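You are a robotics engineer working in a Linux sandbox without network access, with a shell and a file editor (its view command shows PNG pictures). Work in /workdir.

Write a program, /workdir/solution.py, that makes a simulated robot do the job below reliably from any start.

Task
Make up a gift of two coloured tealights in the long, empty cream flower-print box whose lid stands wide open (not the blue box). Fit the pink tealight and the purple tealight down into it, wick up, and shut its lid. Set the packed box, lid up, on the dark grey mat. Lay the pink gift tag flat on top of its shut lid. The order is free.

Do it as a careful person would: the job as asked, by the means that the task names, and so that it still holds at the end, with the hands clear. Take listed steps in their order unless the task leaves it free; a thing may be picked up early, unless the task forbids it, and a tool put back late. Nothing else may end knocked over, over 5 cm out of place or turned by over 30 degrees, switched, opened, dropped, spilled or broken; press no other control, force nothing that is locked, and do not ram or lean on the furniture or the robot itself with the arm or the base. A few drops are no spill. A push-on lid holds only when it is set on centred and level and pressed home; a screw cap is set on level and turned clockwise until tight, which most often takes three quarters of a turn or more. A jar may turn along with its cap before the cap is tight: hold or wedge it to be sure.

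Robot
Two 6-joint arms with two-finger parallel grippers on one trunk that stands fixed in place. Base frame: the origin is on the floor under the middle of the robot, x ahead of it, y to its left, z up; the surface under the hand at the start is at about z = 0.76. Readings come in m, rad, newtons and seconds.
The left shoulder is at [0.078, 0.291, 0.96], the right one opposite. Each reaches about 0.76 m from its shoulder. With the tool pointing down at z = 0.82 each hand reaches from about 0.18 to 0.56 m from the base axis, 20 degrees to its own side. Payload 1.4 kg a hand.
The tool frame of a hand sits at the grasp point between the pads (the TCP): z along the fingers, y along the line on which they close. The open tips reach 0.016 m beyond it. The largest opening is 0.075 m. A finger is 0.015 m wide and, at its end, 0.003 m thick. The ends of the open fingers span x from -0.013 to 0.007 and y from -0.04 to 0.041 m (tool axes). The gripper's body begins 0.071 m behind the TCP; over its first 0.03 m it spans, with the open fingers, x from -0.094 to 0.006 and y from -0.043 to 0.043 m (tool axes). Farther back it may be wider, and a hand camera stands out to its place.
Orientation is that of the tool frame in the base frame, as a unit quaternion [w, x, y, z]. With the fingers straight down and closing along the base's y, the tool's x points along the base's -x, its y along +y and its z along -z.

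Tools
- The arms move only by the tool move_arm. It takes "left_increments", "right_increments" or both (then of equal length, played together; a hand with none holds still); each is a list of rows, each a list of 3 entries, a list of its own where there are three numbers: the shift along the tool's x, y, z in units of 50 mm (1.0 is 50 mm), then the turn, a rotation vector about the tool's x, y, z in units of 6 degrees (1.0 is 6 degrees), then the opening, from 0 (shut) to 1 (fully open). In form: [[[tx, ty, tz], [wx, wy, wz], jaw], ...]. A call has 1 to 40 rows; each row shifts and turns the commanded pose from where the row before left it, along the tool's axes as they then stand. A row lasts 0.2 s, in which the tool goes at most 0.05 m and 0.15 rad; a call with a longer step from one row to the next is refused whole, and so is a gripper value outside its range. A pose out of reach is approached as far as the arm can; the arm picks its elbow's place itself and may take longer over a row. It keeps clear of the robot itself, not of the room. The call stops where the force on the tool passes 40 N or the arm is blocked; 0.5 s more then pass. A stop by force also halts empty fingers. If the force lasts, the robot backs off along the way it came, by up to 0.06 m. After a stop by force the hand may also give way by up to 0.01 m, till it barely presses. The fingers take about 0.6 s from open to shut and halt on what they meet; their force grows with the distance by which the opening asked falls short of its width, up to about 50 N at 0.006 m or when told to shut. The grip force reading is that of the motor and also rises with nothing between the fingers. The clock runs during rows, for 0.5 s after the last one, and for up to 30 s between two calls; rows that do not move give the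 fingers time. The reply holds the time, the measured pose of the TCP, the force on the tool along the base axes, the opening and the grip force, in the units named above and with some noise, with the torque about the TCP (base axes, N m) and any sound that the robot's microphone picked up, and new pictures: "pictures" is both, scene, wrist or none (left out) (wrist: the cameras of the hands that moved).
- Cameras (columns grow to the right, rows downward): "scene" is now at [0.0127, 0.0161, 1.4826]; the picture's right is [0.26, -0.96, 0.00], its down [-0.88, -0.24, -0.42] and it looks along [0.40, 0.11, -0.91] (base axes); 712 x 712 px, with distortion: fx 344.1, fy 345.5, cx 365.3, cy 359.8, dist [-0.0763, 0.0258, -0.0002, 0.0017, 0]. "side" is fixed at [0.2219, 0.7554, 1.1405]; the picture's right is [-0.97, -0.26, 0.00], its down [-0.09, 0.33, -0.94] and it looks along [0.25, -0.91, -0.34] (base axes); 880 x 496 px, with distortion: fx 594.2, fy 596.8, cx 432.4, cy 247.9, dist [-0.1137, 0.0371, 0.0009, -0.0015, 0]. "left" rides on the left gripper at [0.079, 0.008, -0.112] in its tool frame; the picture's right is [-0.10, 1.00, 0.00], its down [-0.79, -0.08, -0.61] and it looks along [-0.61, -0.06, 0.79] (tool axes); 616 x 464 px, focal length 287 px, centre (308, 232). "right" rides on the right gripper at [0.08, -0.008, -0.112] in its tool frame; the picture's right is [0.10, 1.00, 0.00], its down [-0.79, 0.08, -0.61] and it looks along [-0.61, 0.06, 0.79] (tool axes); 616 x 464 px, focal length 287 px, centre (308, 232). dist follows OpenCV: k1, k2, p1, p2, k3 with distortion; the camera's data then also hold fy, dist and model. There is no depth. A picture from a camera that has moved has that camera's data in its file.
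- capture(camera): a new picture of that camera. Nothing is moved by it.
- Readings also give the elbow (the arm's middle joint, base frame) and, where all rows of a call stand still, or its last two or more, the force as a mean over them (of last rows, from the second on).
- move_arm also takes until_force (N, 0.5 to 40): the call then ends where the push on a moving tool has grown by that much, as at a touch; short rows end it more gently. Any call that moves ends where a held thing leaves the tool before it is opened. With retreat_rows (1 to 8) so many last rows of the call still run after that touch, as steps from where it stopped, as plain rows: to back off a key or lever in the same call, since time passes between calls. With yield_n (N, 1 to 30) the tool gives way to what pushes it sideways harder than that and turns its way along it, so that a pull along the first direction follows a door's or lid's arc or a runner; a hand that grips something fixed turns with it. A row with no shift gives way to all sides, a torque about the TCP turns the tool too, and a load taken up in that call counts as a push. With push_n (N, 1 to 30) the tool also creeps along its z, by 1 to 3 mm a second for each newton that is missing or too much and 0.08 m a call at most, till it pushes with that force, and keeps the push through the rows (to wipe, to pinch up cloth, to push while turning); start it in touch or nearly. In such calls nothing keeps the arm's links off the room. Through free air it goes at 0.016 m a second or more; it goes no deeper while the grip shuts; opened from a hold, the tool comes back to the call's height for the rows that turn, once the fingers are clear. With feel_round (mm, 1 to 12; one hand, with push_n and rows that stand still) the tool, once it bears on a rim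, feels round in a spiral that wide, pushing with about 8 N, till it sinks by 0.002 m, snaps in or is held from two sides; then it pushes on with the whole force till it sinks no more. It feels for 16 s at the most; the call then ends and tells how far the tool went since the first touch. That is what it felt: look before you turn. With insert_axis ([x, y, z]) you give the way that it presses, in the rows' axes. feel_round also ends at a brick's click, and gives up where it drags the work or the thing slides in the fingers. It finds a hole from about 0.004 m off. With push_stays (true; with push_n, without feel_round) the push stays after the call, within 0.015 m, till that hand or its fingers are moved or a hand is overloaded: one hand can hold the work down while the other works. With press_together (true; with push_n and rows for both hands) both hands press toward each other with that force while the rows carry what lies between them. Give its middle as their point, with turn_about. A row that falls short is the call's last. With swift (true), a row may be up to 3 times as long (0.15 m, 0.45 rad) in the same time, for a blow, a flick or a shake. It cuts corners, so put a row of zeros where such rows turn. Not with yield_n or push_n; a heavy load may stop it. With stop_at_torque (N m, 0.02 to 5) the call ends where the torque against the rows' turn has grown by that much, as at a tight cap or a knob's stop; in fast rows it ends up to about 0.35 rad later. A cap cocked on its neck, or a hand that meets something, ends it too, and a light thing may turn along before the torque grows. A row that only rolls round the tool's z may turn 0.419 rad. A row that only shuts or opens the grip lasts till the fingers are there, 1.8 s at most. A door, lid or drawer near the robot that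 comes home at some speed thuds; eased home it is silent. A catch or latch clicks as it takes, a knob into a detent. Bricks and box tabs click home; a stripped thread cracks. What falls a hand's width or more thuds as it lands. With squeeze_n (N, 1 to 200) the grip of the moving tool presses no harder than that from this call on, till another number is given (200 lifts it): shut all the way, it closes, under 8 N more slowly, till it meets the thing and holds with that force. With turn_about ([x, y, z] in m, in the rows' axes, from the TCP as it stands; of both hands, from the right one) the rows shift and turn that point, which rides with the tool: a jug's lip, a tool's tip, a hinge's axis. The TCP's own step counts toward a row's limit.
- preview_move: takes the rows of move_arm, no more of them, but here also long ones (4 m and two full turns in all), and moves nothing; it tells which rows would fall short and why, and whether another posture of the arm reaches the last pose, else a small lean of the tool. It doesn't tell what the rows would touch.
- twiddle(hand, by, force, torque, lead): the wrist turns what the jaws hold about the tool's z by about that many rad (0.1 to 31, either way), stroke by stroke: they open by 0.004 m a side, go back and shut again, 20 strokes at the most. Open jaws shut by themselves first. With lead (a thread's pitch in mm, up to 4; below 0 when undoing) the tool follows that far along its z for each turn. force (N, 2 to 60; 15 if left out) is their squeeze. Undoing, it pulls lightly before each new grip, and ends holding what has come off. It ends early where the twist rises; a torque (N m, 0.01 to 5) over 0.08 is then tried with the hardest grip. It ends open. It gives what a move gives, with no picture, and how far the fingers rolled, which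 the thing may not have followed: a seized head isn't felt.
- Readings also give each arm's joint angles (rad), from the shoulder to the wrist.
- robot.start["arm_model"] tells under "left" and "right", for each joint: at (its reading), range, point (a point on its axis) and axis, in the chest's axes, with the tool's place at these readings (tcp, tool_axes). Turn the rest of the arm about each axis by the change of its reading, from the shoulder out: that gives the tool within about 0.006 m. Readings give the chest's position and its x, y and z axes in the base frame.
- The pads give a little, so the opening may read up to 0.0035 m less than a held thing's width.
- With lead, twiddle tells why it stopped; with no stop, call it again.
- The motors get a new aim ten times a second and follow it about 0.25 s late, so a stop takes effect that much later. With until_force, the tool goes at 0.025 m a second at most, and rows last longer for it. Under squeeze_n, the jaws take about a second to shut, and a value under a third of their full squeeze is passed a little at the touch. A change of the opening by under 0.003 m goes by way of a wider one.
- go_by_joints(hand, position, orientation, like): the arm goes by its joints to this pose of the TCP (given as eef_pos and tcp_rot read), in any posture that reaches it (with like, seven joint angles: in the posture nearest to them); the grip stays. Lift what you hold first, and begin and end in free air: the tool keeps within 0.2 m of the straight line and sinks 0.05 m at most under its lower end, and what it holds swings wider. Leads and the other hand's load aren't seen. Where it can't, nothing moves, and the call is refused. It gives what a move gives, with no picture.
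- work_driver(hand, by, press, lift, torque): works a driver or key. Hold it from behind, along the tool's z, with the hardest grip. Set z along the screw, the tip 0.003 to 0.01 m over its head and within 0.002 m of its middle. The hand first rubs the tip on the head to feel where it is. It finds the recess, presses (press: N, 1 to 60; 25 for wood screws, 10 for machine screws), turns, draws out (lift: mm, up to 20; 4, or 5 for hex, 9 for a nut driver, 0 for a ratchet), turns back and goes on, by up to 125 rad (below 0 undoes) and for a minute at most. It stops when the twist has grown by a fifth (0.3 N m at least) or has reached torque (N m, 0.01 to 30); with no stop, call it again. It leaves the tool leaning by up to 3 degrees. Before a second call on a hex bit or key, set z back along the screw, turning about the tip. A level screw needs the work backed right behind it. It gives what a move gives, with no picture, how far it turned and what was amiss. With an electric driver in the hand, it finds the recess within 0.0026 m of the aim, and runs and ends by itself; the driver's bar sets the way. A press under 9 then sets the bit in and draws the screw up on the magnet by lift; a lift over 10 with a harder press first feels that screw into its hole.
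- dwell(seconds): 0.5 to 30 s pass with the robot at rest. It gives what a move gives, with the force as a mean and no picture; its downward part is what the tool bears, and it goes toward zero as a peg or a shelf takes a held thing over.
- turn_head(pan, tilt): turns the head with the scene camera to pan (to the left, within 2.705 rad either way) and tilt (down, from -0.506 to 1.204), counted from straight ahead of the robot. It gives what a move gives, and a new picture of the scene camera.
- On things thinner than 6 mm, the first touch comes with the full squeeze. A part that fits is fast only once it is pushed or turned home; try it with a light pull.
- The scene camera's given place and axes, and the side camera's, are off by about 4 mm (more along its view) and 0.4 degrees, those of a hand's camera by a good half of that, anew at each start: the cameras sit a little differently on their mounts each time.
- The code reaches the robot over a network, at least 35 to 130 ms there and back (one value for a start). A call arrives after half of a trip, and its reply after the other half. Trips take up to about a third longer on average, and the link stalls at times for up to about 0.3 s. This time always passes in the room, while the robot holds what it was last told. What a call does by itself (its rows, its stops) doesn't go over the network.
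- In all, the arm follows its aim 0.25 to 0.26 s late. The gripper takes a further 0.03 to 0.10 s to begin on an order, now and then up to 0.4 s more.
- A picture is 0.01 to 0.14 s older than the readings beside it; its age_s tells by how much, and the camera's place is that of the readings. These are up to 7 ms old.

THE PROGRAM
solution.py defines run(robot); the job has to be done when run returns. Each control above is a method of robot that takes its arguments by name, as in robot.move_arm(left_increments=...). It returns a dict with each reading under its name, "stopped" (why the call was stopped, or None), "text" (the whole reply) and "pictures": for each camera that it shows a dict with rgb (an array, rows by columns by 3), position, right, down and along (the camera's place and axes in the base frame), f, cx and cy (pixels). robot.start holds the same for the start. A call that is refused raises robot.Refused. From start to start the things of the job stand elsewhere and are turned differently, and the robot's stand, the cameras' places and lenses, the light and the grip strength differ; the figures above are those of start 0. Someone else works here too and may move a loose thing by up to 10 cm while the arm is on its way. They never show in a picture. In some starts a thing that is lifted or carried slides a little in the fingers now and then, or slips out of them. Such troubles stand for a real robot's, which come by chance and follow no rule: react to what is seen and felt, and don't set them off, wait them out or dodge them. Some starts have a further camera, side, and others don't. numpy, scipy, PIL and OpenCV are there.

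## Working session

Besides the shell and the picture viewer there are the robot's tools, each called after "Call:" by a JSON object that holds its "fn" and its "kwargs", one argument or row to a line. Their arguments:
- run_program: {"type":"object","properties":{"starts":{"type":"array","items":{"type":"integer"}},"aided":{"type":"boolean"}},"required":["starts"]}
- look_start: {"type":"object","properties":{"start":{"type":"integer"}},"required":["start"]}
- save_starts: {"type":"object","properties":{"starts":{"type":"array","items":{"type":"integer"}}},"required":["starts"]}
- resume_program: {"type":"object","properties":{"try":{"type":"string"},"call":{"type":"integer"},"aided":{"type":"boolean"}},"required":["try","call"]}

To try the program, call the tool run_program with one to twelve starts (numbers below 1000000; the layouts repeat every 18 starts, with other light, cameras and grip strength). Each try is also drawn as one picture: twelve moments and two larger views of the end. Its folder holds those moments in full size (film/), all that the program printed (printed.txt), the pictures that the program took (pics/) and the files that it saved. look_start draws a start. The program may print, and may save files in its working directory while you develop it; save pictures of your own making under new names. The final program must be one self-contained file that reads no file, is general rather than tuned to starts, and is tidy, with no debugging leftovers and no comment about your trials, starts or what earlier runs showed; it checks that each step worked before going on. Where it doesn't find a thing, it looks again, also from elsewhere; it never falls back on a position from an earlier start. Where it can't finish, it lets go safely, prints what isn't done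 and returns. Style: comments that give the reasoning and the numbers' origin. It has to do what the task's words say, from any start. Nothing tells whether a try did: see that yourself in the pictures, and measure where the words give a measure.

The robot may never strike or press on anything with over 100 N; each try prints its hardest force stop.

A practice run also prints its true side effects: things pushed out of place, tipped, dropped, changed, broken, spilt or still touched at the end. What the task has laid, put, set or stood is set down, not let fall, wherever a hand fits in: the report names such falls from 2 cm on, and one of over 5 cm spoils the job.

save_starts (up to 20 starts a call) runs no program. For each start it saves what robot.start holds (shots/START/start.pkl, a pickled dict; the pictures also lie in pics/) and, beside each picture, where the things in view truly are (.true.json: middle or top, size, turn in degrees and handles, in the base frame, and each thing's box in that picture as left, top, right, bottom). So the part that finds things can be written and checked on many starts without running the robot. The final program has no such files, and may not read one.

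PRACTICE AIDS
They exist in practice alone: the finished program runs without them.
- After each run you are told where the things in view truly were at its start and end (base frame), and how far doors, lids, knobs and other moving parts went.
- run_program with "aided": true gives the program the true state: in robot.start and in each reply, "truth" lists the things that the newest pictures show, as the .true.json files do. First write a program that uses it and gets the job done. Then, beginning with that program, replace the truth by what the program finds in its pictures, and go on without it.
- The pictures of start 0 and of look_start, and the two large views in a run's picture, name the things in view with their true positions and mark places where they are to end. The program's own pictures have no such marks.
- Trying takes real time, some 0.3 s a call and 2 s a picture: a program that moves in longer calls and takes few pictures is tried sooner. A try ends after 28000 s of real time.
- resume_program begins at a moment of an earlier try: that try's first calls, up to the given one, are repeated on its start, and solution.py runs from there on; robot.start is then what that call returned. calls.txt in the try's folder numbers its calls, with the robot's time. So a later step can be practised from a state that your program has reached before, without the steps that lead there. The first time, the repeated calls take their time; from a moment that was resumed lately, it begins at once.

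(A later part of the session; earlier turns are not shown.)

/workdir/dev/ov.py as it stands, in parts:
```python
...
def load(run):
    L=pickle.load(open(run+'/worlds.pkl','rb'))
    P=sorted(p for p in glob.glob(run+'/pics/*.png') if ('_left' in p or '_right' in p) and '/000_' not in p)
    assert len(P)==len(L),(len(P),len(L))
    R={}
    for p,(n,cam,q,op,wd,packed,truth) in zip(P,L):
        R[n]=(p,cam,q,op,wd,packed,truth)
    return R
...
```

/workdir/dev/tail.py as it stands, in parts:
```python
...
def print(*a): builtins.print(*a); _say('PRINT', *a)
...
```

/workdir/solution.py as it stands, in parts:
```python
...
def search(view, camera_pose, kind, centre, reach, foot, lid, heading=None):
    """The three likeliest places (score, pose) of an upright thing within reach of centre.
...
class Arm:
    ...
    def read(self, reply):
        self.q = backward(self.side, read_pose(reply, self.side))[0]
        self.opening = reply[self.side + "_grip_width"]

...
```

View /workdir/runs/070_start1047/film.png

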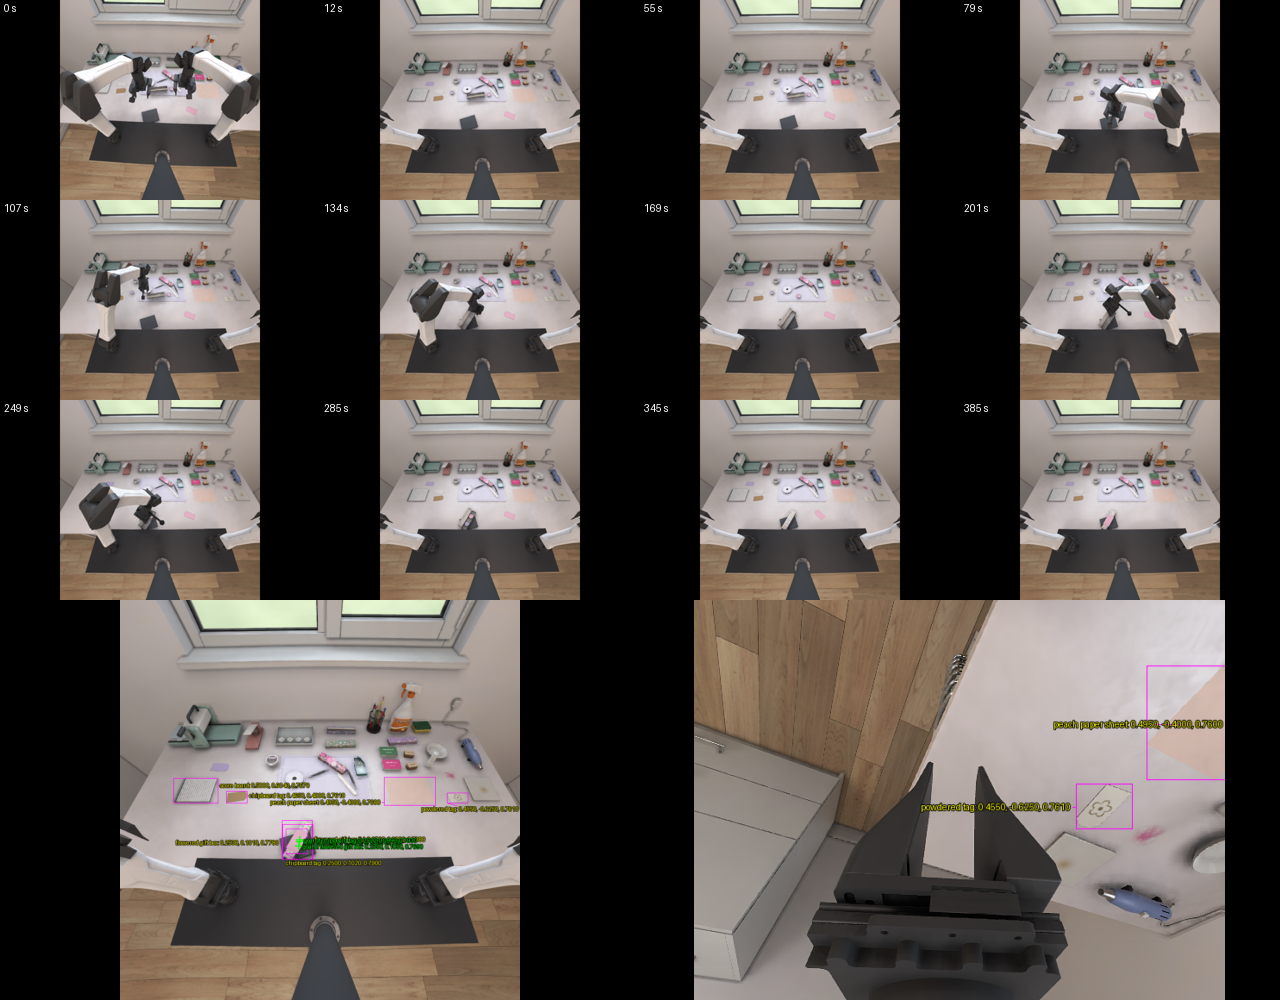

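```bash
cd /workdir && ls runs/070_start1047/pics | tail -4 && cat > dev/ends.py <<'EOF'
import sys,glob,json,cv2,numpy as np
tiles=[]
for run in sys.argv[1:]:
    fs=sorted(glob.glob(run+'/pics/*right.png')+glob.glob(run+'/pics/*left.png'),key=lambda f:int(f.split('/')[-1].split('_')[0]))
    im=cv2.imread(fs[-1]); im=cv2.resize(im[:340,80:540],None,fx=0.75,fy=0.75,interpolation=cv2.INTER_AREA)
    cv2.putText(im,run.split('start')[-1],(3,16),0,0.55,(0,255,255),2); tiles.append(im)
while len(tiles)%4: tiles.append(tiles[0]*0)
cv2.imwrite('v/m.png',np.vstack([np.hstack(tiles[i:i+4]) for i in range(0,len(tiles),4)]))
EOF
python3 dev/ends.py runs/070_start*
```

```text
156_right.json
156_right.png
163_scene.json
163_scene.png
```

View /workdir/v/m.png

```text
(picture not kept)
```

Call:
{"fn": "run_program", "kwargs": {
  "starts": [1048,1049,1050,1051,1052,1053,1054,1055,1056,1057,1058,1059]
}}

```text
start 1048: the program ran to its end; ended at 336 s after 124 calls; force stops 0; side effects: none; picture: runs/071_start1048/film.png
truly, at the start (base frame, m): tealight middle [0.469, -0.071, 0.772], turned -54.0 degrees; flowered gift box top [0.485, 0.055, 0.766], turned 99.0 degrees; tealight middle [0.549, 0.249, 0.767], turned -168.0 degrees; flowered gift box lid middle [0.455, 0.05, 0.805], turned to 120.2 degrees (shut 0.0, open 135.0); flowered gift box middle [0.485, 0.055, 0.774], turned 99.0 degrees; piercing mat top [0.31, 0.044, 0.769], turned 76.0 degrees; chipboard tag middle [0.246, -0.11, 0.761], turned 150.0 degrees; piercing mat middle [0.31, 0.044, 0.764], turned 80.0 degrees; bone folder middle [0.529, -0.107, 0.768], turned -148.0 degrees; ribbon middle [0.55, 0.137, 0.771], its own corners [[0.52, 0.152, 0.776], [0.52, 0.152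, 0.767], [0.531, 0.107, 0.767], [0.53, 0.107, 0.776]], 13% lying open; peach ribbon spool middle [0.552, 0.137, 0.771], turned -90.0 degrees; chipboard tag middle [0.465, 0.4, 0.761], turned -82.0 degrees; ball stylus middle [0.559, -0.132, 0.77], turned -164.0 degrees; grid pad middle [0.57, 0.002, 0.762], turned -90.0 degrees; chipboard tag middle [0.54, 0.41, 0.761], turned -96.0 degrees; paper piercer middle [0.582, 0.034, 0.77], turned -64.0 degrees
truly, at the end (base frame, m): tealight middle [0.286, 0.071, 0.777], turned -53.0 degrees; flowered gift box top [0.31, 0.047, 0.77], turned -43.0 degrees; tealight middle [0.331, 0.028, 0.777], turned -120.0 degrees; flowered gift box lid middle [0.308, 0.045, 0.788], turned to -0.0 degrees (shut 0.0, open 135.0); flowered gift box middle [0.31, 0.047, 0.778], turned -43.0 degrees; piercing mat top [0.31, 0.044, 0.769], turned 76.0 degrees; chipboard tag middle [0.306, 0.053, 0.79], turned 137.0 degrees; powdered tag middle [0.455, -0.625, 0.761], turned -85.0 degrees; score board middle [0.5, 0.604, 0.767], turned -90.0 degrees; chipboard tag middle [0.465, 0.4, 0.761], turned -82.0 degrees; peach paper sheet middle [0.495, -0.4, 0.76], its own corners [[0.417, -0.298, 0.761], [0.425, -0.508, 0.76], [0.573, -0.502, 0.76], [0.565, -0.293, 0.76]], 100% lying open; heat tile middle [0.5, -0.76, 0.763], turned -90.0 degrees
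truly, parts that move: flowered gift box lid turns from 0 (shut) to 135 (open) degrees: 120.2 at the start, -0 to 129.7 on the way, -0 at the end; punch lever turns from 0 (shut) to 20 (open) degrees: -0 at the start, -0 to -0 on the way, -0 at the end
Looking afresh: the purple is not where it was
The gift is made up.

start 1049: the program ran to its end; ended at 313 s after 118 calls; force stops 0; side effects: none; picture: runs/071_start1049/film.png
truly, at the start (base frame, m): tealight middle [0.505, -0.063, 0.772], turned -91.0 degrees; flowered gift box top [0.535, 0.055, 0.766], turned 99.0 degrees; tealight middle [0.564, 0.304, 0.767], turned 171.0 degrees; flowered gift box lid middle [0.505, 0.05, 0.805], turned to 120.2 degrees (shut 0.0, open 135.0); flowered gift box middle [0.535, 0.055, 0.774], turned 99.0 degrees; piercing mat top [0.288, 0.065, 0.769], turned 13.0 degrees; chipboard tag middle [0.259, -0.065, 0.761], turned 104.0 degrees; piercing mat middle [0.288, 0.065, 0.764], turned 17.0 degrees; ribbon middle [0.6, 0.137, 0.771], its own corners [[0.57, 0.152, 0.776], [0.57, 0.152, 0.767], [0.581, 0.107, 0.767], [0.58, 0.107, 0.776]], 13% lying open; peach ribbon spool middle [0.602, 0.137, 0.771], turned -90.0 degrees; peach paper sheet middle [0.545, -0.4, 0.76], its own corners [[0.467, -0.298, 0.761], [0.475, -0.508, 0.76], [0.623, -0.502, 0.76], [0.615, -0.293, 0.76]], 100% lying open; chipboard tag middle [0.515, 0.4, 0.761], turned -82.0 degrees; powdered tag middle [0.505, -0.625, 0.761], turned -85.0 degrees; paper piercer middle [0.632, 0.034, 0.77], turned -64.0 degrees; grid pad middle [0.62, 0.002, 0.762], turned -90.0 degrees; chipboard tag middle [0.59, 0.41, 0.761], turned -96.0 degrees
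truly, at the end (base frame, m): tealight middle [0.312, 0.044, 0.777], turned -81.0 degrees; flowered gift box top [0.289, 0.066, 0.77], turned -46.0 degrees; tealight middle [0.261, 0.097, 0.777], turned -146.0 degrees; flowered gift box lid middle [0.288, 0.065, 0.788], turned to -0.0 degrees (shut 0.0, open 135.0); flowered gift box middle [0.289, 0.066, 0.778], turned -46.0 degrees; piercing mat top [0.288, 0.065, 0.769], turned 13.0 degrees; chipboard tag middle [0.29, 0.066, 0.79], turned 134.0 degrees; powdered tag middle [0.505, -0.625, 0.761], turned -85.0 degrees
truly, parts that move: flowered gift box lid turns from 0 (shut) to 135 (open) degrees: 120.2 at the start, -0 to 133.9 on the way, -0 at the end
The gift is made up.

start 1050: the program ran to its end; ended at 327 s after 121 calls; force stops 0; side effects: none; picture: runs/071_start1050/film.png
truly, at the start (base frame, m): tealight middle [0.536, -0.114, 0.772], turned 169.0 degrees; flowered gift box top [0.535, 0.005, 0.766], turned 99.0 degrees; tealight middle [0.485, 0.218, 0.767], turned 173.0 degrees; flowered gift box lid middle [0.505, 0.0, 0.805], turned to 120.2 degrees (shut 0.0, open 135.0); flowered gift box middle [0.535, 0.005, 0.774], turned 99.0 degrees; piercing mat top [0.29, 0.095, 0.769], turned -166.0 degrees; chipboard tag middle [0.308, -0.238, 0.761], turned 10.0 degrees; piercing mat middle [0.29, 0.095, 0.764], turned -162.0 degrees; bone folder middle [0.579, -0.157, 0.768], turned -148.0 degrees; ball stylus middle [0.609, -0.182, 0.77], turned -164.0 degrees; grid pad middle [0.62, -0.048, 0.762], turned -90.0 degrees; tape runner middle [0.685, -0.228, 0.773], turned 6.0 degrees; peach paper sheet middle [0.545, -0.45, 0.76], its own corners [[0.467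, -0.348, 0.761], [0.475, -0.558, 0.76], [0.623, -0.552, 0.76], [0.615, -0.343, 0.76]], 100% lying open; paper piercer middle [0.632, -0.016, 0.77], turned -64.0 degrees; chipboard tag middle [0.515, 0.35, 0.761], turned -82.0 degrees; ribbon middle [0.6, 0.087, 0.771], its own corners [[0.57, 0.102, 0.776], [0.57, 0.102, 0.767], [0.581, 0.057, 0.767], [0.58, 0.057, 0.776]], 13% lying open
truly, at the end (base frame, m): tealight middle [0.271, 0.126, 0.777], turned 177.0 degrees; flowered gift box top [0.291, 0.1, 0.77], turned -51.0 degrees; tealight middle [0.313, 0.073, 0.777], turned -133.0 degrees; flowered gift box lid middle [0.289, 0.099, 0.788], turned to -0.0 degrees (shut 0.0, open 135.0); flowered gift box middle [0.291, 0.1, 0.778], turned -51.0 degrees; piercing mat top [0.29, 0.095, 0.769], turned -166.0 degrees; chipboard tag middle [0.287, 0.103, 0.79], turned -52.0 degrees; powdered tag middle [0.505, -0.675, 0.761], turned -85.0 degrees; score board middle [0.55, 0.554, 0.767], turned -90.0 degrees
truly, parts that move: flowered gift box lid turns from 0 (shut) to 135 (open) degrees: 120.2 at the start, -0 to 135 on the way, -0 at the end; green gift box lid turns from 0 (shut) to 135 (open) degrees: -0 at the start, -0 to -0 on the way, -0 at the end
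The gift is made up.

start 1051: the program ran to its end; ended at 318 s after 119 calls; force stops 0; side effects: none; picture: runs/071_start1051/film.png
truly, at the start (base frame, m): tealight middle [0.505, -0.065, 0.772], turned 175.0 degrees; flowered gift box top [0.485, 0.055, 0.766], turned 99.0 degrees; tealight middle [0.5, 0.253, 0.767], turned 160.0 degrees; flowered gift box lid middle [0.455, 0.05, 0.805], turned to 120.2 degrees (shut 0.0, open 135.0); flowered gift box middle [0.485, 0.055, 0.774], turned 99.0 degrees; piercing mat top [0.299, 0.052, 0.769], turned -159.0 degrees; chipboard tag middle [0.249, -0.162, 0.761], turned 99.0 degrees; piercing mat middle [0.299, 0.052, 0.764], turned -155.0 degrees; peach paper sheet middle [0.495, -0.4, 0.76], its own corners [[0.417, -0.298, 0.761], [0.425, -0.508, 0.76], [0.573, -0.502, 0.76], [0.565, -0.293, 0.76]], 100% lying open; powdered tag middle [0.455, -0.625, 0.761], turned -85.0 degrees; ribbon middle [0.55, 0.137, 0.771], its own corners [[0.52, 0.152, 0.776], [0.52, 0.152, 0.767], [0.531, 0.107, 0.767], [0.53, 0.107, 0.776]], 13% lying open; peach ribbon spool middle [0.552, 0.137, 0.771], turned -90.0 degrees; chipboard tag middle [0.465, 0.4, 0.761], turned -82.0 degrees; rubber stamp middle [0.63, -0.44, 0.773], turned -80.0 degrees; glue stick middle [0.64, -0.53, 0.808], turned -90.0 degrees; ink pad lid middle [0.64, -0.34, 0.773], turned -90.0 degrees
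truly, at the end (base frame, m): tealight middle [0.279, 0.078, 0.777], turned -170.0 degrees; flowered gift box top [0.3, 0.054, 0.77], turned -46.0 degrees; tealight middle [0.325, 0.029, 0.777], turned -143.0 degrees; flowered gift box lid middle [0.299, 0.052, 0.788], turned to -0.0 degrees (shut 0.0, open 135.0); flowered gift box middle [0.3, 0.054, 0.778], turned -46.0 degrees; piercing mat top [0.299, 0.052, 0.769], turned -159.0 degrees; chipboard tag middle [0.296, 0.059, 0.79], turned 134.0 degrees; powdered tag middle [0.455, -0.625, 0.761], turned -85.0 degrees; score board middle [0.5, 0.604, 0.767], turned -90.0 degrees; chipboard tag middle [0.465, 0.4, 0.761], turned -82.0 degrees; peach paper sheet middle [0.495, -0.4, 0.76], its own corners [[0.417, -0.298, 0.761], [0.425, -0.508, 0.76], [0.573, -0.502, 0.76], [0.565, -0.293, 0.76]], 100% lying open
truly, parts that move: flowered gift box lid turns from 0 (shut) to 135 (open) degrees: 120.2 at the start, -0 to 134.6 on the way, -0 at the end
The gift is made up.

start 1052: the program ran to its end; ended at 378 s after 143 calls; force stops 0; side effects: none; picture: runs/071_start1052/film.png
truly, at the start (base frame, m): tealight middle [0.449, 0.194, 0.772], turned -36.0 degrees; flowered gift box top [0.375, 0.311, 0.766], turned 144.0 degrees; tealight middle [0.249, 0.53, 0.767], turned 150.0 degrees; flowered gift box lid middle [0.357, 0.287, 0.805], turned to 120.2 degrees (shut 0.0, open 135.0); flowered gift box middle [0.375, 0.311, 0.774], turned 144.0 degrees; piercing mat top [0.201, 0.124, 0.769], turned 57.0 degrees; chipboard tag middle [0.302, -0.046, 0.761], turned -17.0 degrees; ribbon middle [0.363, 0.415, 0.771], its own corners [[0.331, 0.404, 0.776], [0.331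, 0.404, 0.767], [0.37, 0.38, 0.767], [0.37, 0.38, 0.776]], 13% lying open; peach ribbon spool middle [0.364, 0.417, 0.771], turned -45.0 degrees; piercing mat middle [0.201, 0.124, 0.764], turned 61.0 degrees; paper piercer middle [0.458, 0.365, 0.77], turned -19.0 degrees; grid pad middle [0.472, 0.334, 0.762], turned -45.0 degrees; bead pot lid middle [0.355, 0.578, 0.784], turned -45.0 degrees; bone folder middle [0.52, 0.228, 0.768], turned -103.0 degrees; bead pot middle [0.357, 0.58, 0.773], turned -45.0 degrees; finished gift middle [0.558, 0.357, 0.782], turned -87.0 degrees
truly, at the end (base frame, m): tealight middle [0.225, 0.1, 0.777], turned 166.0 degrees; flowered gift box top [0.216, 0.129, 0.77], turned 106.0 degrees; tealight middle [0.205, 0.164, 0.777], turned -85.0 degrees; flowered gift box lid middle [0.218, 0.13, 0.788], turned to -0.0 degrees (shut 0.0, open 135.0); flowered gift box middle [0.216, 0.129, 0.778], turned 106.0 degrees; piercing mat top [0.201, 0.124, 0.769], turned 57.0 degrees; chipboard tag middle [0.219, 0.114, 0.79], turned -74.0 degrees; chipboard tag middle [0.117, 0.541, 0.761], turned -37.0 degrees; chipboard tag middle [0.163, 0.601, 0.761], turned -51.0 degrees; bead pot lid middle [0.355, 0.578, 0.784], turned -45.0 degrees; bead pot middle [0.357, 0.58, 0.773], turned -45.0 degrees; chipboard tag middle [0.148, 0.757, 0.761], turned -49.0 degrees; score board middle [-0.003, 0.71, 0.767], turned -45.0 degrees; peach ribbon spool middle [0.364, 0.417, 0.771], turned -45.0 degrees; ribbon middle [0.363, 0.415, 0.771], its own corners [[0.331, 0.404, 0.776], [0.331, 0.404, 0.767], [0.37, 0.38, 0.767], [0.37, 0.38, 0.776]], 13% lying open; punch lever middle [0.388, 0.791, 0.834], turned to -0.0 degrees (shut 0.0, open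 20.0)
truly, parts that move: flowered gift box lid turns from 0 (shut) to 135 (open) degrees: 120.2 at the start, -0 to 135 on the way, -0 at the end; punch lever turns from 0 (shut) to 20 (open) degrees: -0 at the start, -0 to -0 on the way, -0 at the end; green gift box lid turns from 0 (shut) to 135 (open) degrees: -0 at the start, -0 to -0 on the way, -0 at the end
Looking afresh: the pink is not where it was
The gift is made up.

start 1053: the program ran to its end; ended at 325 s after 119 calls; force stops 0; side effects: none; picture: runs/071_start1053/film.png
truly, at the start (base frame, m): tealight middle [0.551, -0.133, 0.772], turned -30.0 degrees; flowered gift box top [0.558, -0.012, 0.766], turned 90.0 degrees; tealight middle [0.496, 0.157, 0.767], turned 58.0 degrees; flowered gift box lid middle [0.528, -0.012, 0.805], turned to 120.9 degrees (shut 0.0, open 135.0); flowered gift box middle [0.558, -0.012, 0.774], turned 90.0 degrees; piercing mat top [0.383, -0.039, 0.769], turned -90.0 degrees; chipboard tag middle [0.422, -0.205, 0.761], turned 17.0 degrees; piercing mat middle [0.383, -0.039, 0.764], turned -86.0 degrees; ribbon middle [0.65, 0.087, 0.771], its own corners [[0.62, 0.102, 0.776], [0.62, 0.102, 0.767], [0.631, 0.057, 0.767], [0.63, 0.057, 0.776]], 13% lying open; peach ribbon spool middle [0.652, 0.087, 0.771], turned -90.0 degrees; chipboard tag middle [0.565, 0.35, 0.761], turned -82.0 degrees; peach paper sheet middle [0.595, -0.45, 0.76], its own corners [[0.517, -0.348, 0.761], [0.525, -0.558, 0.76], [0.673, -0.552, 0.76], [0.665, -0.343, 0.76]], 100% lying open; grid pad middle [0.67, -0.048, 0.762], turned -90.0 degrees; paper piercer middle [0.682, -0.016, 0.77], turned -64.0 degrees; powdered tag middle [0.555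, -0.675, 0.761], turned -85.0 degrees
truly, at the end (base frame, m): tealight middle [0.416, -0.035, 0.777], turned -117.0 degrees; flowered gift box top [0.388, -0.052, 0.77], turned -148.0 degrees; tealight middle [0.358, -0.072, 0.777], turned 29.0 degrees; flowered gift box lid middle [0.386, -0.05, 0.788], turned to -0.0 degrees (shut 0.0, open 135.0); flowered gift box middle [0.388, -0.052, 0.778], turned -148.0 degrees; piercing mat top [0.383, -0.039, 0.769], turned -90.0 degrees; chipboard tag middle [0.389, -0.049, 0.79], turned 32.0 degrees
truly, parts that move: flowered gift box lid turns from 0 (shut) to 135 (open) degrees: 120.9 at the start, -0 to 127.7 on the way, -0 at the end
Looking afresh: the box is not where it was
The gift is made up.

start 1054: the program ran to its end; ended at 336 s after 126 calls; force stops 0; side effects: none; picture: runs/071_start1054/film.png
truly, at the start (base frame, m): tealight middle [0.505, -0.08, 0.772], turned -81.0 degrees; flowered gift box top [0.535, 0.055, 0.766], turned 99.0 degrees; tealight middle [0.628, 0.331, 0.767], turned 129.0 degrees; flowered gift box lid middle [0.505, 0.05, 0.805], turned to 120.2 degrees (shut 0.0, open 135.0); flowered gift box middle [0.535, 0.055, 0.774], turned 99.0 degrees; piercing mat top [0.312, 0.04, 0.769], turned 88.0 degrees; chipboard tag middle [0.413, -0.183, 0.761], turned -10.0 degrees; piercing mat middle [0.312, 0.04, 0.764], turned 92.0 degrees; bone folder middle [0.579, -0.107, 0.768], turned -148.0 degrees; ribbon middle [0.6, 0.137, 0.771], its own corners [[0.57, 0.152, 0.776], [0.57, 0.152, 0.767], [0.581, 0.107, 0.767], [0.58, 0.107, 0.776]], 13% lying open; peach ribbon spool middle [0.602, 0.137, 0.771], turned -90.0 degrees; chipboard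 tag middle [0.515, 0.4, 0.761], turned -82.0 degrees; ball stylus middle [0.609, -0.132, 0.77], turned -164.0 degrees; chipboard tag middle [0.59, 0.41, 0.761], turned -96.0 degrees; grid pad middle [0.62, 0.002, 0.762], turned -90.0 degrees; paper piercer middle [0.632, 0.034, 0.77], turned -64.0 degrees
truly, at the end (base frame, m): tealight middle [0.294, 0.064, 0.777], turned -81.0 degrees; flowered gift box top [0.315, 0.041, 0.77], turned -45.0 degrees; tealight middle [0.338, 0.017, 0.777], turned 165.0 degrees; flowered gift box lid middle [0.313, 0.04, 0.788], turned to -0.0 degrees (shut 0.0, open 135.0); flowered gift box middle [0.315, 0.041, 0.778], turned -45.0 degrees; piercing mat top [0.312, 0.04, 0.769], turned 88.0 degrees; chipboard tag middle [0.316, 0.041, 0.79], turned -46.0 degrees; powdered tag middle [0.505, -0.625, 0.761], turned -85.0 degrees; chipboard tag middle [0.515, 0.4, 0.761], turned -82.0 degrees; score board middle [0.55, 0.604, 0.767], turned -90.0 degrees
truly, parts that move: flowered gift box lid turns from 0 (shut) to 135 (open) degrees: 120.2 at the start, -0 to 125.6 on the way, -0 at the end; punch lever turns from 0 (shut) to 20 (open) degrees: -0 at the start, -0 to -0 on the way, -0 at the end; punch pin slides from 0 (shut) to 7 (open) mm: -0 at the start, -0 to -0 on the way, -0 at the end
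Looking afresh: the purple is not where it was
The gift is made up.

start 1055: the program ran to its end; ended at 328 s after 116 calls; force stops 0; side effects: none; picture: runs/071_start1055/film.png
truly, at the start (base frame, m): tealight middle [0.515, -0.069, 0.772], turned 41.0 degrees; flowered gift box top [0.485, 0.055, 0.766], turned 99.0 degrees; tealight middle [0.415, 0.28, 0.767], turned 1.0 degrees; flowered gift box lid middle [0.455, 0.05, 0.805], turned to 120.2 degrees (shut 0.0, open 135.0); flowered gift box middle [0.485, 0.055, 0.774], turned 99.0 degrees; piercing mat top [0.279, 0.166, 0.769], turned -136.0 degrees; chipboard tag middle [0.281, 0.011, 0.761], turned -32.0 degrees; piercing mat middle [0.279, 0.166, 0.764], turned -132.0 degrees; chipboard tag middle [0.465, 0.4, 0.761], turned -82.0 degrees; peach paper sheet middle [0.495, -0.4, 0.76], its own corners [[0.417, -0.298, 0.761], [0.425, -0.508, 0.76], [0.573, -0.502, 0.76], [0.565, -0.292, 0.76]], 100% lying open; ribbon middle [0.55, 0.137, 0.771], its own corners [[0.52, 0.152, 0.776], [0.52, 0.152, 0.767], [0.531, 0.107, 0.767], [0.53, 0.107, 0.776]], 13% lying open; peach ribbon spool middle [0.552, 0.137, 0.771], turned -90.0 degrees; chipboard tag middle [0.54, 0.41, 0.761], turned -96.0 degrees; powdered tag middle [0.455, -0.625, 0.761], turned -85.0 degrees; bead pot lid middle [0.66, 0.258, 0.784], turned -90.0 degrees; bead pot middle [0.663, 0.258, 0.773], turned -90.0 degrees
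truly, at the end (base frame, m): tealight middle [0.311, 0.149, 0.777], turned 69.0 degrees; flowered gift box top [0.28, 0.167, 0.77], turned -30.0 degrees; tealight middle [0.253, 0.182, 0.777], turned 107.0 degrees; flowered gift box lid middle [0.279, 0.165, 0.788], turned to -0.0 degrees (shut 0.0, open 135.0); flowered gift box middle [0.28, 0.167, 0.778], turned -30.0 degrees; piercing mat top [0.279, 0.166, 0.769], turned -136.0 degrees; chipboard tag middle [0.281, 0.166, 0.79], turned -30.0 degrees; powdered tag middle [0.455, -0.625, 0.761], turned -85.0 degrees; chipboard tag middle [0.465, 0.4, 0.761], turned -82.0 degrees; score board middle [0.5, 0.604, 0.767], turned -90.0 degrees; peach paper sheet middle [0.495, -0.4, 0.76], its own corners [[0.417, -0.298, 0.761], [0.425, -0.508, 0.76], [0.573, -0.502, 0.76], [0.565, -0.292, 0.76]], 100% lying open
truly, parts that move: flowered gift box lid turns from 0 (shut) to 135 (open) degrees: 120.2 at the start, -0 to 134.9 on the way, -0 at the end; green gift box lid turns from 0 (shut) to 135 (open) degrees: -0 at the start, -0 to -0 on the way, -0 at the end
The gift is made up.

start 1056: the program ran to its end; ended at 322 s after 122 calls; force stops 0; side effects: none; picture: runs/071_start1056/film.png
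truly, at the start (base frame, m): tealight middle [0.511, -0.118, 0.772], turned -130.0 degrees; flowered gift box top [0.535, 0.005, 0.766], turned 99.0 degrees; tealight middle [0.616, 0.258, 0.767], turned 136.0 degrees; flowered gift box lid middle [0.505, 0.0, 0.805], turned to 120.2 degrees (shut 0.0, open 135.0); flowered gift box middle [0.535, 0.005, 0.774], turned 99.0 degrees; piercing mat top [0.342, 0.154, 0.769], turned 154.0 degrees; chipboard tag middle [0.312, -0.112, 0.761], turned -147.0 degrees; piercing mat middle [0.342, 0.154, 0.764], turned 158.0 degrees; peach paper sheet middle [0.545, -0.45, 0.76], its own corners [[0.467, -0.348, 0.761], [0.475, -0.558, 0.76], [0.623, -0.552, 0.76], [0.615, -0.343, 0.76]], 100% lying open; powdered tag middle [0.505, -0.675, 0.761], turned -85.0 degrees; ribbon middle [0.6, 0.087, 0.771], its own corners [[0.57, 0.102, 0.776], [0.57, 0.102, 0.767], [0.581, 0.057, 0.767], [0.58, 0.057, 0.776]], 13% lying open; peach ribbon spool middle [0.602, 0.087, 0.771], turned -90.0 degrees; chipboard tag middle [0.515, 0.35, 0.761], turned -82.0 degrees
truly, at the end (base frame, m): tealight middle [0.37, 0.139, 0.777], turned -116.0 degrees; flowered gift box top [0.344, 0.156, 0.77], turned -32.0 degrees; tealight middle [0.313, 0.176, 0.777], turned -164.0 degrees; flowered gift box lid middle [0.343, 0.154, 0.788], turned to -0.0 degrees (shut 0.0, open 135.0); flowered gift box middle [0.344, 0.156, 0.778], turned -32.0 degrees; piercing mat top [0.342, 0.154, 0.769], turned 154.0 degrees; chipboard tag middle [0.346, 0.155, 0.79], turned 148.0 degrees; powdered tag middle [0.505, -0.675, 0.761], turned -85.0 degrees; score board middle [0.55, 0.554, 0.767], turned -90.0 degrees
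truly, parts that move: flowered gift box lid turns from 0 (shut) to 135 (open) degrees: 120.2 at the start, -0 to 127.1 on the way, -0 at the end; green gift box lid turns from 0 (shut) to 135 (open) degrees: -0 at the start, -0 to -0 on the way, -0 at the end; punch lever turns from 0 (shut) to 20 (open) degrees: -0 at the start, -0 to -0 on the way, -0 at the end
The gift is made up.

start 1057: the program ran to its end; ended at 324 s after 118 calls; force stops 0; side effects: none; picture: runs/071_start1057/film.png
truly, at the start (base frame, m): tealight middle [0.559, -0.169, 0.772], turned -171.0 degrees; flowered gift box top [0.585, -0.045, 0.766], turned 99.0 degrees; tealight middle [0.488, 0.176, 0.767], turned -36.0 degrees; flowered gift box lid middle [0.555, -0.05, 0.805], turned to 120.2 degrees (shut 0.0, open 135.0); flowered gift box middle [0.585, -0.045, 0.774], turned 99.0 degrees; piercing mat top [0.318, 0.025, 0.769], turned -168.0 degrees; chipboard tag middle [0.286, -0.159, 0.761], turned 110.0 degrees; piercing mat middle [0.318, 0.025, 0.764], turned -164.0 degrees; peach paper sheet middle [0.595, -0.5, 0.76], its own corners [[0.517, -0.398, 0.761], [0.525, -0.608, 0.76], [0.672, -0.602, 0.76], [0.665, -0.393, 0.76]], 100% lying open; powdered tag middle [0.555, -0.725, 0.761], turned -85.0 degrees; chipboard tag middle [0.565, 0.3, 0.761], turned -82.0 degrees
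truly, at the end (base frame, m): tealight middle [0.342, -0.001, 0.777], turned -144.0 degrees; flowered gift box top [0.318, 0.022, 0.77], turned -45.0 degrees; tealight middle [0.293, 0.047, 0.777], turned 35.0 degrees; flowered gift box lid middle [0.317, 0.02, 0.788], turned to -0.0 degrees (shut 0.0, open 135.0); flowered gift box middle [0.318, 0.022, 0.778], turned -45.0 degrees; piercing mat top [0.318, 0.025, 0.769], turned -168.0 degrees; chipboard tag middle [0.318, 0.022, 0.79], turned 135.0 degrees
truly, parts that move: flowered gift box lid turns from 0 (shut) to 135 (open) degrees: 120.2 at the start, -0 to 127.2 on the way, -0 at the end
The gift is made up.

start 1058: the program ran to its end; ended at 314 s after 120 calls; force stops 0; side effects: none; picture: runs/071_start1058/film.png
truly, at the start (base frame, m): tealight middle [0.529, -0.073, 0.772], turned 167.0 degrees; flowered gift box top [0.535, 0.055, 0.766], turned 99.0 degrees; tealight middle [0.453, 0.317, 0.767], turned 124.0 degrees; flowered gift box lid middle [0.505, 0.05, 0.805], turned to 120.2 degrees (shut 0.0, open 135.0); flowered gift box middle [0.535, 0.055, 0.774], turned 99.0 degrees; piercing mat top [0.342, 0.151, 0.769], turned 117.0 degrees; chipboard tag middle [0.411, -0.086, 0.761], turned 82.0 degrees; piercing mat middle [0.342, 0.151, 0.764], turned 121.0 degrees; chipboard tag middle [0.515, 0.4, 0.761], turned -82.0 degrees; ribbon middle [0.6, 0.137, 0.771], its own corners [[0.57, 0.152, 0.776], [0.57, 0.152, 0.767], [0.581, 0.107, 0.767], [0.58, 0.107, 0.776]], 13% lying open; peach ribbon spool middle [0.602, 0.137, 0.771], turned -90.0 degrees; peach paper sheet middle [0.545, -0.4, 0.76], its own corners [[0.467, -0.298, 0.761], [0.475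, -0.508, 0.76], [0.623, -0.502, 0.76], [0.615, -0.293, 0.76]], 100% lying open; powdered tag middle [0.505, -0.625, 0.761], turned -85.0 degrees; chipboard tag middle [0.59, 0.41, 0.761], turned -96.0 degrees; paper piercer middle [0.632, 0.034, 0.77], turned -64.0 degrees; grid pad middle [0.62, 0.002, 0.762], turned -90.0 degrees
truly, at the end (base frame, m): tealight middle [0.367, 0.13, 0.777], turned -167.0 degrees; flowered gift box top [0.344, 0.152, 0.77], turned -46.0 degrees; tealight middle [0.321, 0.176, 0.777], turned 168.0 degrees; flowered gift box lid middle [0.342, 0.15, 0.788], turned to -0.0 degrees (shut 0.0, open 135.0); flowered gift box middle [0.344, 0.152, 0.778], turned -46.0 degrees; piercing mat top [0.342, 0.151, 0.769], turned 117.0 degrees; chipboard tag middle [0.344, 0.151, 0.79], turned 134.0 degrees; powdered tag middle [0.505, -0.625, 0.761], turned -85.0 degrees; chipboard tag middle [0.515, 0.4, 0.761], turned -82.0 degrees; score board middle [0.55, 0.604, 0.767], turned -90.0 degrees
truly, parts that move: flowered gift box lid turns from 0 (shut) to 135 (open) degrees: 120.2 at the start, -0 to 131.5 on the way, -0 at the end
The gift is made up.

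start 1059: the program ran to its end; ended at 334 s after 121 calls; force stops 0; side effects: none; picture: runs/071_start1059/film.png
truly, at the start (base frame, m): tealight middle [0.537, -0.075, 0.772], turned 9.0 degrees; flowered gift box top [0.509, 0.052, 0.766], turned 77.0 degrees; tealight middle [0.644, 0.338, 0.767], turned 102.0 degrees; flowered gift box lid middle [0.479, 0.058, 0.805], turned to 120.9 degrees (shut 0.0, open 135.0); flowered gift box middle [0.509, 0.052, 0.774], turned 77.0 degrees; piercing mat top [0.297, 0.127, 0.769], turned -79.0 degrees; chipboard tag middle [0.243, -0.029, 0.761], turned -109.0 degrees; piercing mat middle [0.297, 0.127, 0.764], turned -75.0 degrees; chipboard tag middle [0.515, 0.4, 0.761], turned -82.0 degrees; peach paper sheet middle [0.545, -0.4, 0.76], its own corners [[0.467, -0.298, 0.761], [0.475, -0.508, 0.76], [0.623, -0.502, 0.76], [0.615, -0.293, 0.76]], 100% lying open; ribbon middle [0.6, 0.137, 0.771], its own corners [[0.57, 0.152, 0.776], [0.57, 0.152, 0.767], [0.581, 0.107, 0.767], [0.58, 0.107, 0.776]], 13% lying open; peach ribbon spool middle [0.602, 0.137, 0.771], turned -90.0 degrees; chipboard tag middle [0.59, 0.41, 0.761], turned -96.0 degrees; powdered tag middle [0.505, -0.625, 0.761], turned -85.0 degrees; bead pot lid middle [0.71, 0.257, 0.784], turned -90.0 degrees; bead pot middle [0.713, 0.257, 0.773], turned -90.0 degrees
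truly, at the end (base frame, m): tealight middle [0.324, 0.113, 0.777], turned 38.0 degrees; flowered gift box top [0.294, 0.131, 0.77], turned -33.0 degrees; tealight middle [0.267, 0.149, 0.777], turned 161.0 degrees; flowered gift box lid middle [0.293, 0.129, 0.788], turned to -0.0 degrees (shut 0.0, open 135.0); flowered gift box middle [0.294, 0.131, 0.778], turned -33.0 degrees; piercing mat top [0.297, 0.127, 0.769], turned -79.0 degrees; chipboard tag middle [0.298, 0.131, 0.79], turned 147.0 degrees; powdered tag middle [0.505, -0.625, 0.761], turned -85.0 degrees; chipboard tag middle [0.515, 0.4, 0.761], turned -82.0 degrees; score board middle [0.55, 0.604, 0.767], turned -90.0 degrees
truly, parts that move: flowered gift box lid turns from 0 (shut) to 135 (open) degrees: 120.9 at the start, -0 to 130.9 on the way, -0 at the end; green gift box lid turns from 0 (shut) to 135 (open) degrees: -0 at the start, -0 to -0 on the way, -0 at the end; punch lever turns from 0 (shut) to 20 (open) degrees: -0 at the start, -0 to -0 on the way, -0 at the end
The gift is made up.
```

```bash
cd /workdir && cmp solution.py dev/final_v4.py && echo same && tail -16 runs/070_start1047/calls.txt | cut -c1-260; cat runs/070_start1047/printed.txt; ls runs/070_start1047/pics | grep png | tail -12; python3 dev/ends.py runs/071_start*; echo; grep -c "left the tool" runs/07[01]_start*/printed.txt | grep -v ':0'; grep -c "not where" runs/07[01]_start*/printed.txt | grep -v ':0'
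```

```text
same
120 344.2 s move_arm
121 345.3 s turn_head
122 351.6 s move_arm
123 352.3 s move_arm
124 354.6 s move_arm
125 355.4 s move_arm
126 357.9 s move_arm
127 360.8 s move_arm
128 362.4 s move_arm
129 363.2 s move_arm
130 372.6 s move_arm
131 374.0 s move_arm
132 375.6 s move_arm
133 377.4 s move_arm
134 384.2 s move_arm
135 385.2 s turn_head
Looking afresh: the pink is not where it was
Looking afresh: the right arm stopped: stopped in row 19 (right hand): the held thing left the tool; the commanded pose is now the measured one
Looking afresh: the right arm stopped: stopped in row 4 (right hand): the held thing left the tool; the commanded pose is now the measured one
The gift is made up.
122_scene.png
124_left.png
131_left.png
133_scene.png
135_right.png
137_right.png
142_right.png
148_scene.png
150_right.png
152_right.png
156_right.png
163_scene.png

runs/070_start1039/printed.txt:2
runs/070_start1040/printed.txt:2
runs/070_start1041/printed.txt:1
runs/070_start1045/printed.txt:1
runs/070_start1046/printed.txt:1
runs/070_start1047/printed.txt:2
runs/070_start1045/printed.txt:1
runs/070_start1046/printed.txt:1
runs/070_start1047/printed.txt:1
runs/071_start1048/printed.txt:1
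runs/071_start1052/printed.txt:1
runs/071_start1053/printed.txt:1
runs/071_start1054/printed.txt:1
```

View /workdir/v/m.png

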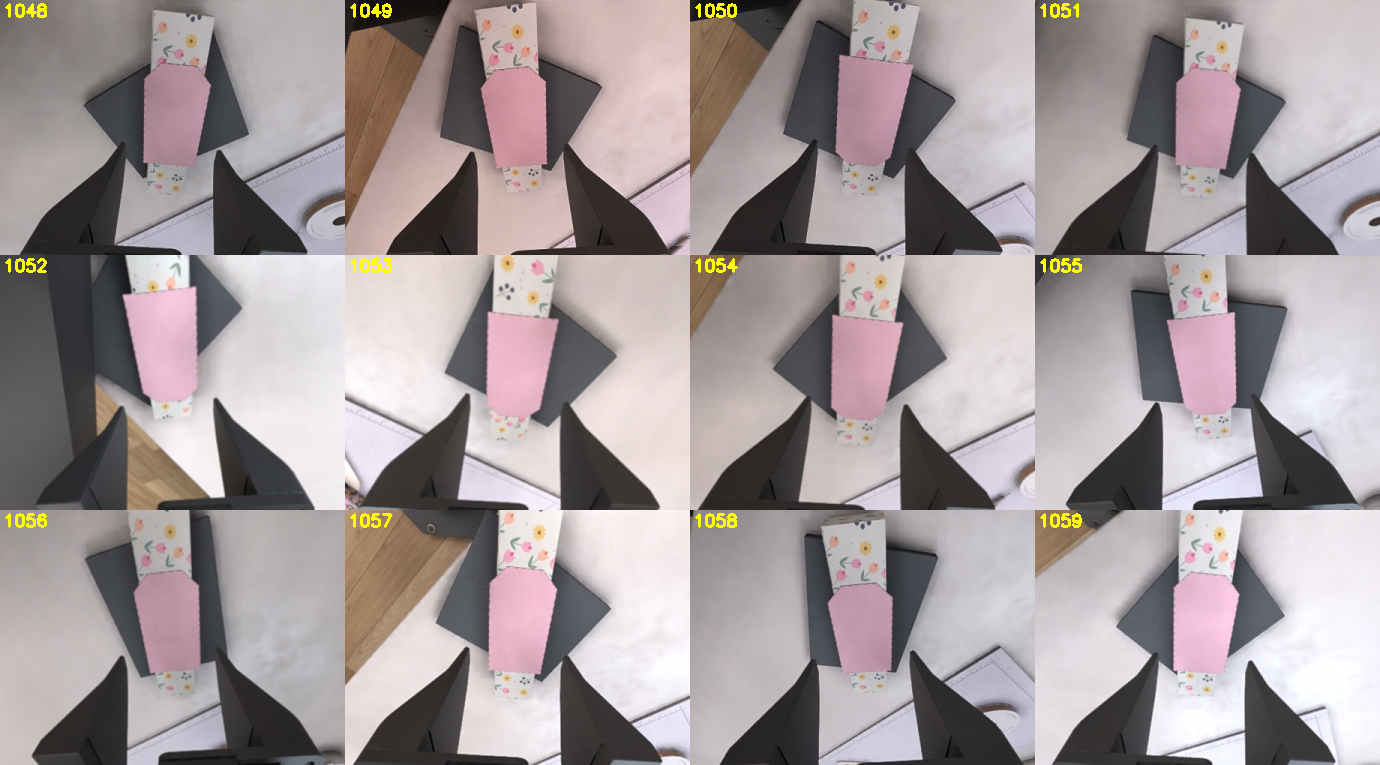

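```bash
cd /workdir && python3 - <<'EOF'
import cv2, json, re, ast, numpy as np
im=cv2.imread('runs/070_start1047/pics/163_scene.png'); c=json.load(open('runs/070_start1047/pics/163_scene.json'))
d=np.array([0.25,0.102,0.79])-c['position']; z=d@c['along']
u,v=int(c['cx']+c['f']*(d@c['right'])/z),int(c['cy']+c['f']*(d@c['down'])/z)
cv2.imwrite('v/m.png',cv2.resize(im[v-60:v+60,u-70:u+70],None,fx=4,fy=4,interpolation=cv2.INTER_CUBIC))
s=open('solution.py').read()
print('blank runs at lines',[s[:m.start()].count('\n')+1 for m in re.finditer(r'\n{4,}',s)])
t=ast.parse(s)
defs={n.name for n in ast.walk(t) if isinstance(n,(ast.FunctionDef,ast.ClassDef))}
defs|={x.id for n in t.body if isinstance(n,ast.Assign) for g in n.targets for x in ast.walk(g) if isinstance(x,ast.Name)}
print('unused',[n for n in defs if len(re.findall(r'\b'+n+r'\b',s))<2])
print('io',re.findall(r'(?<![_\w])open\(|imread|imwrite|pickle|np\.load|truth',s))
print([l.strip() for l in s.split('\n') if re.search(r'\b(trial|practice|debug|TODO|earlier run|starts)\b',l)])
EOF
```

```text
blank runs at lines []
unused []
io []
[]
```

View /workdir/v/m.png

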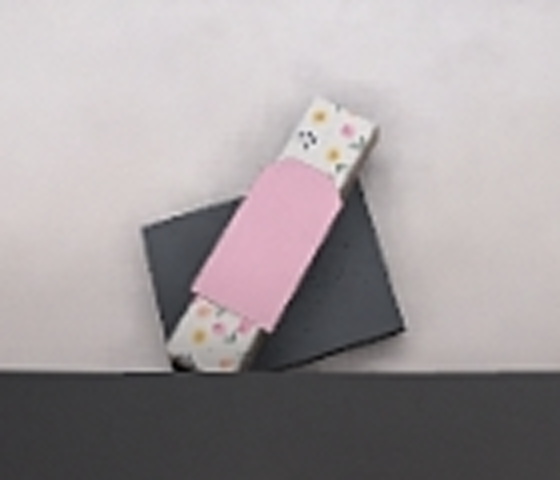

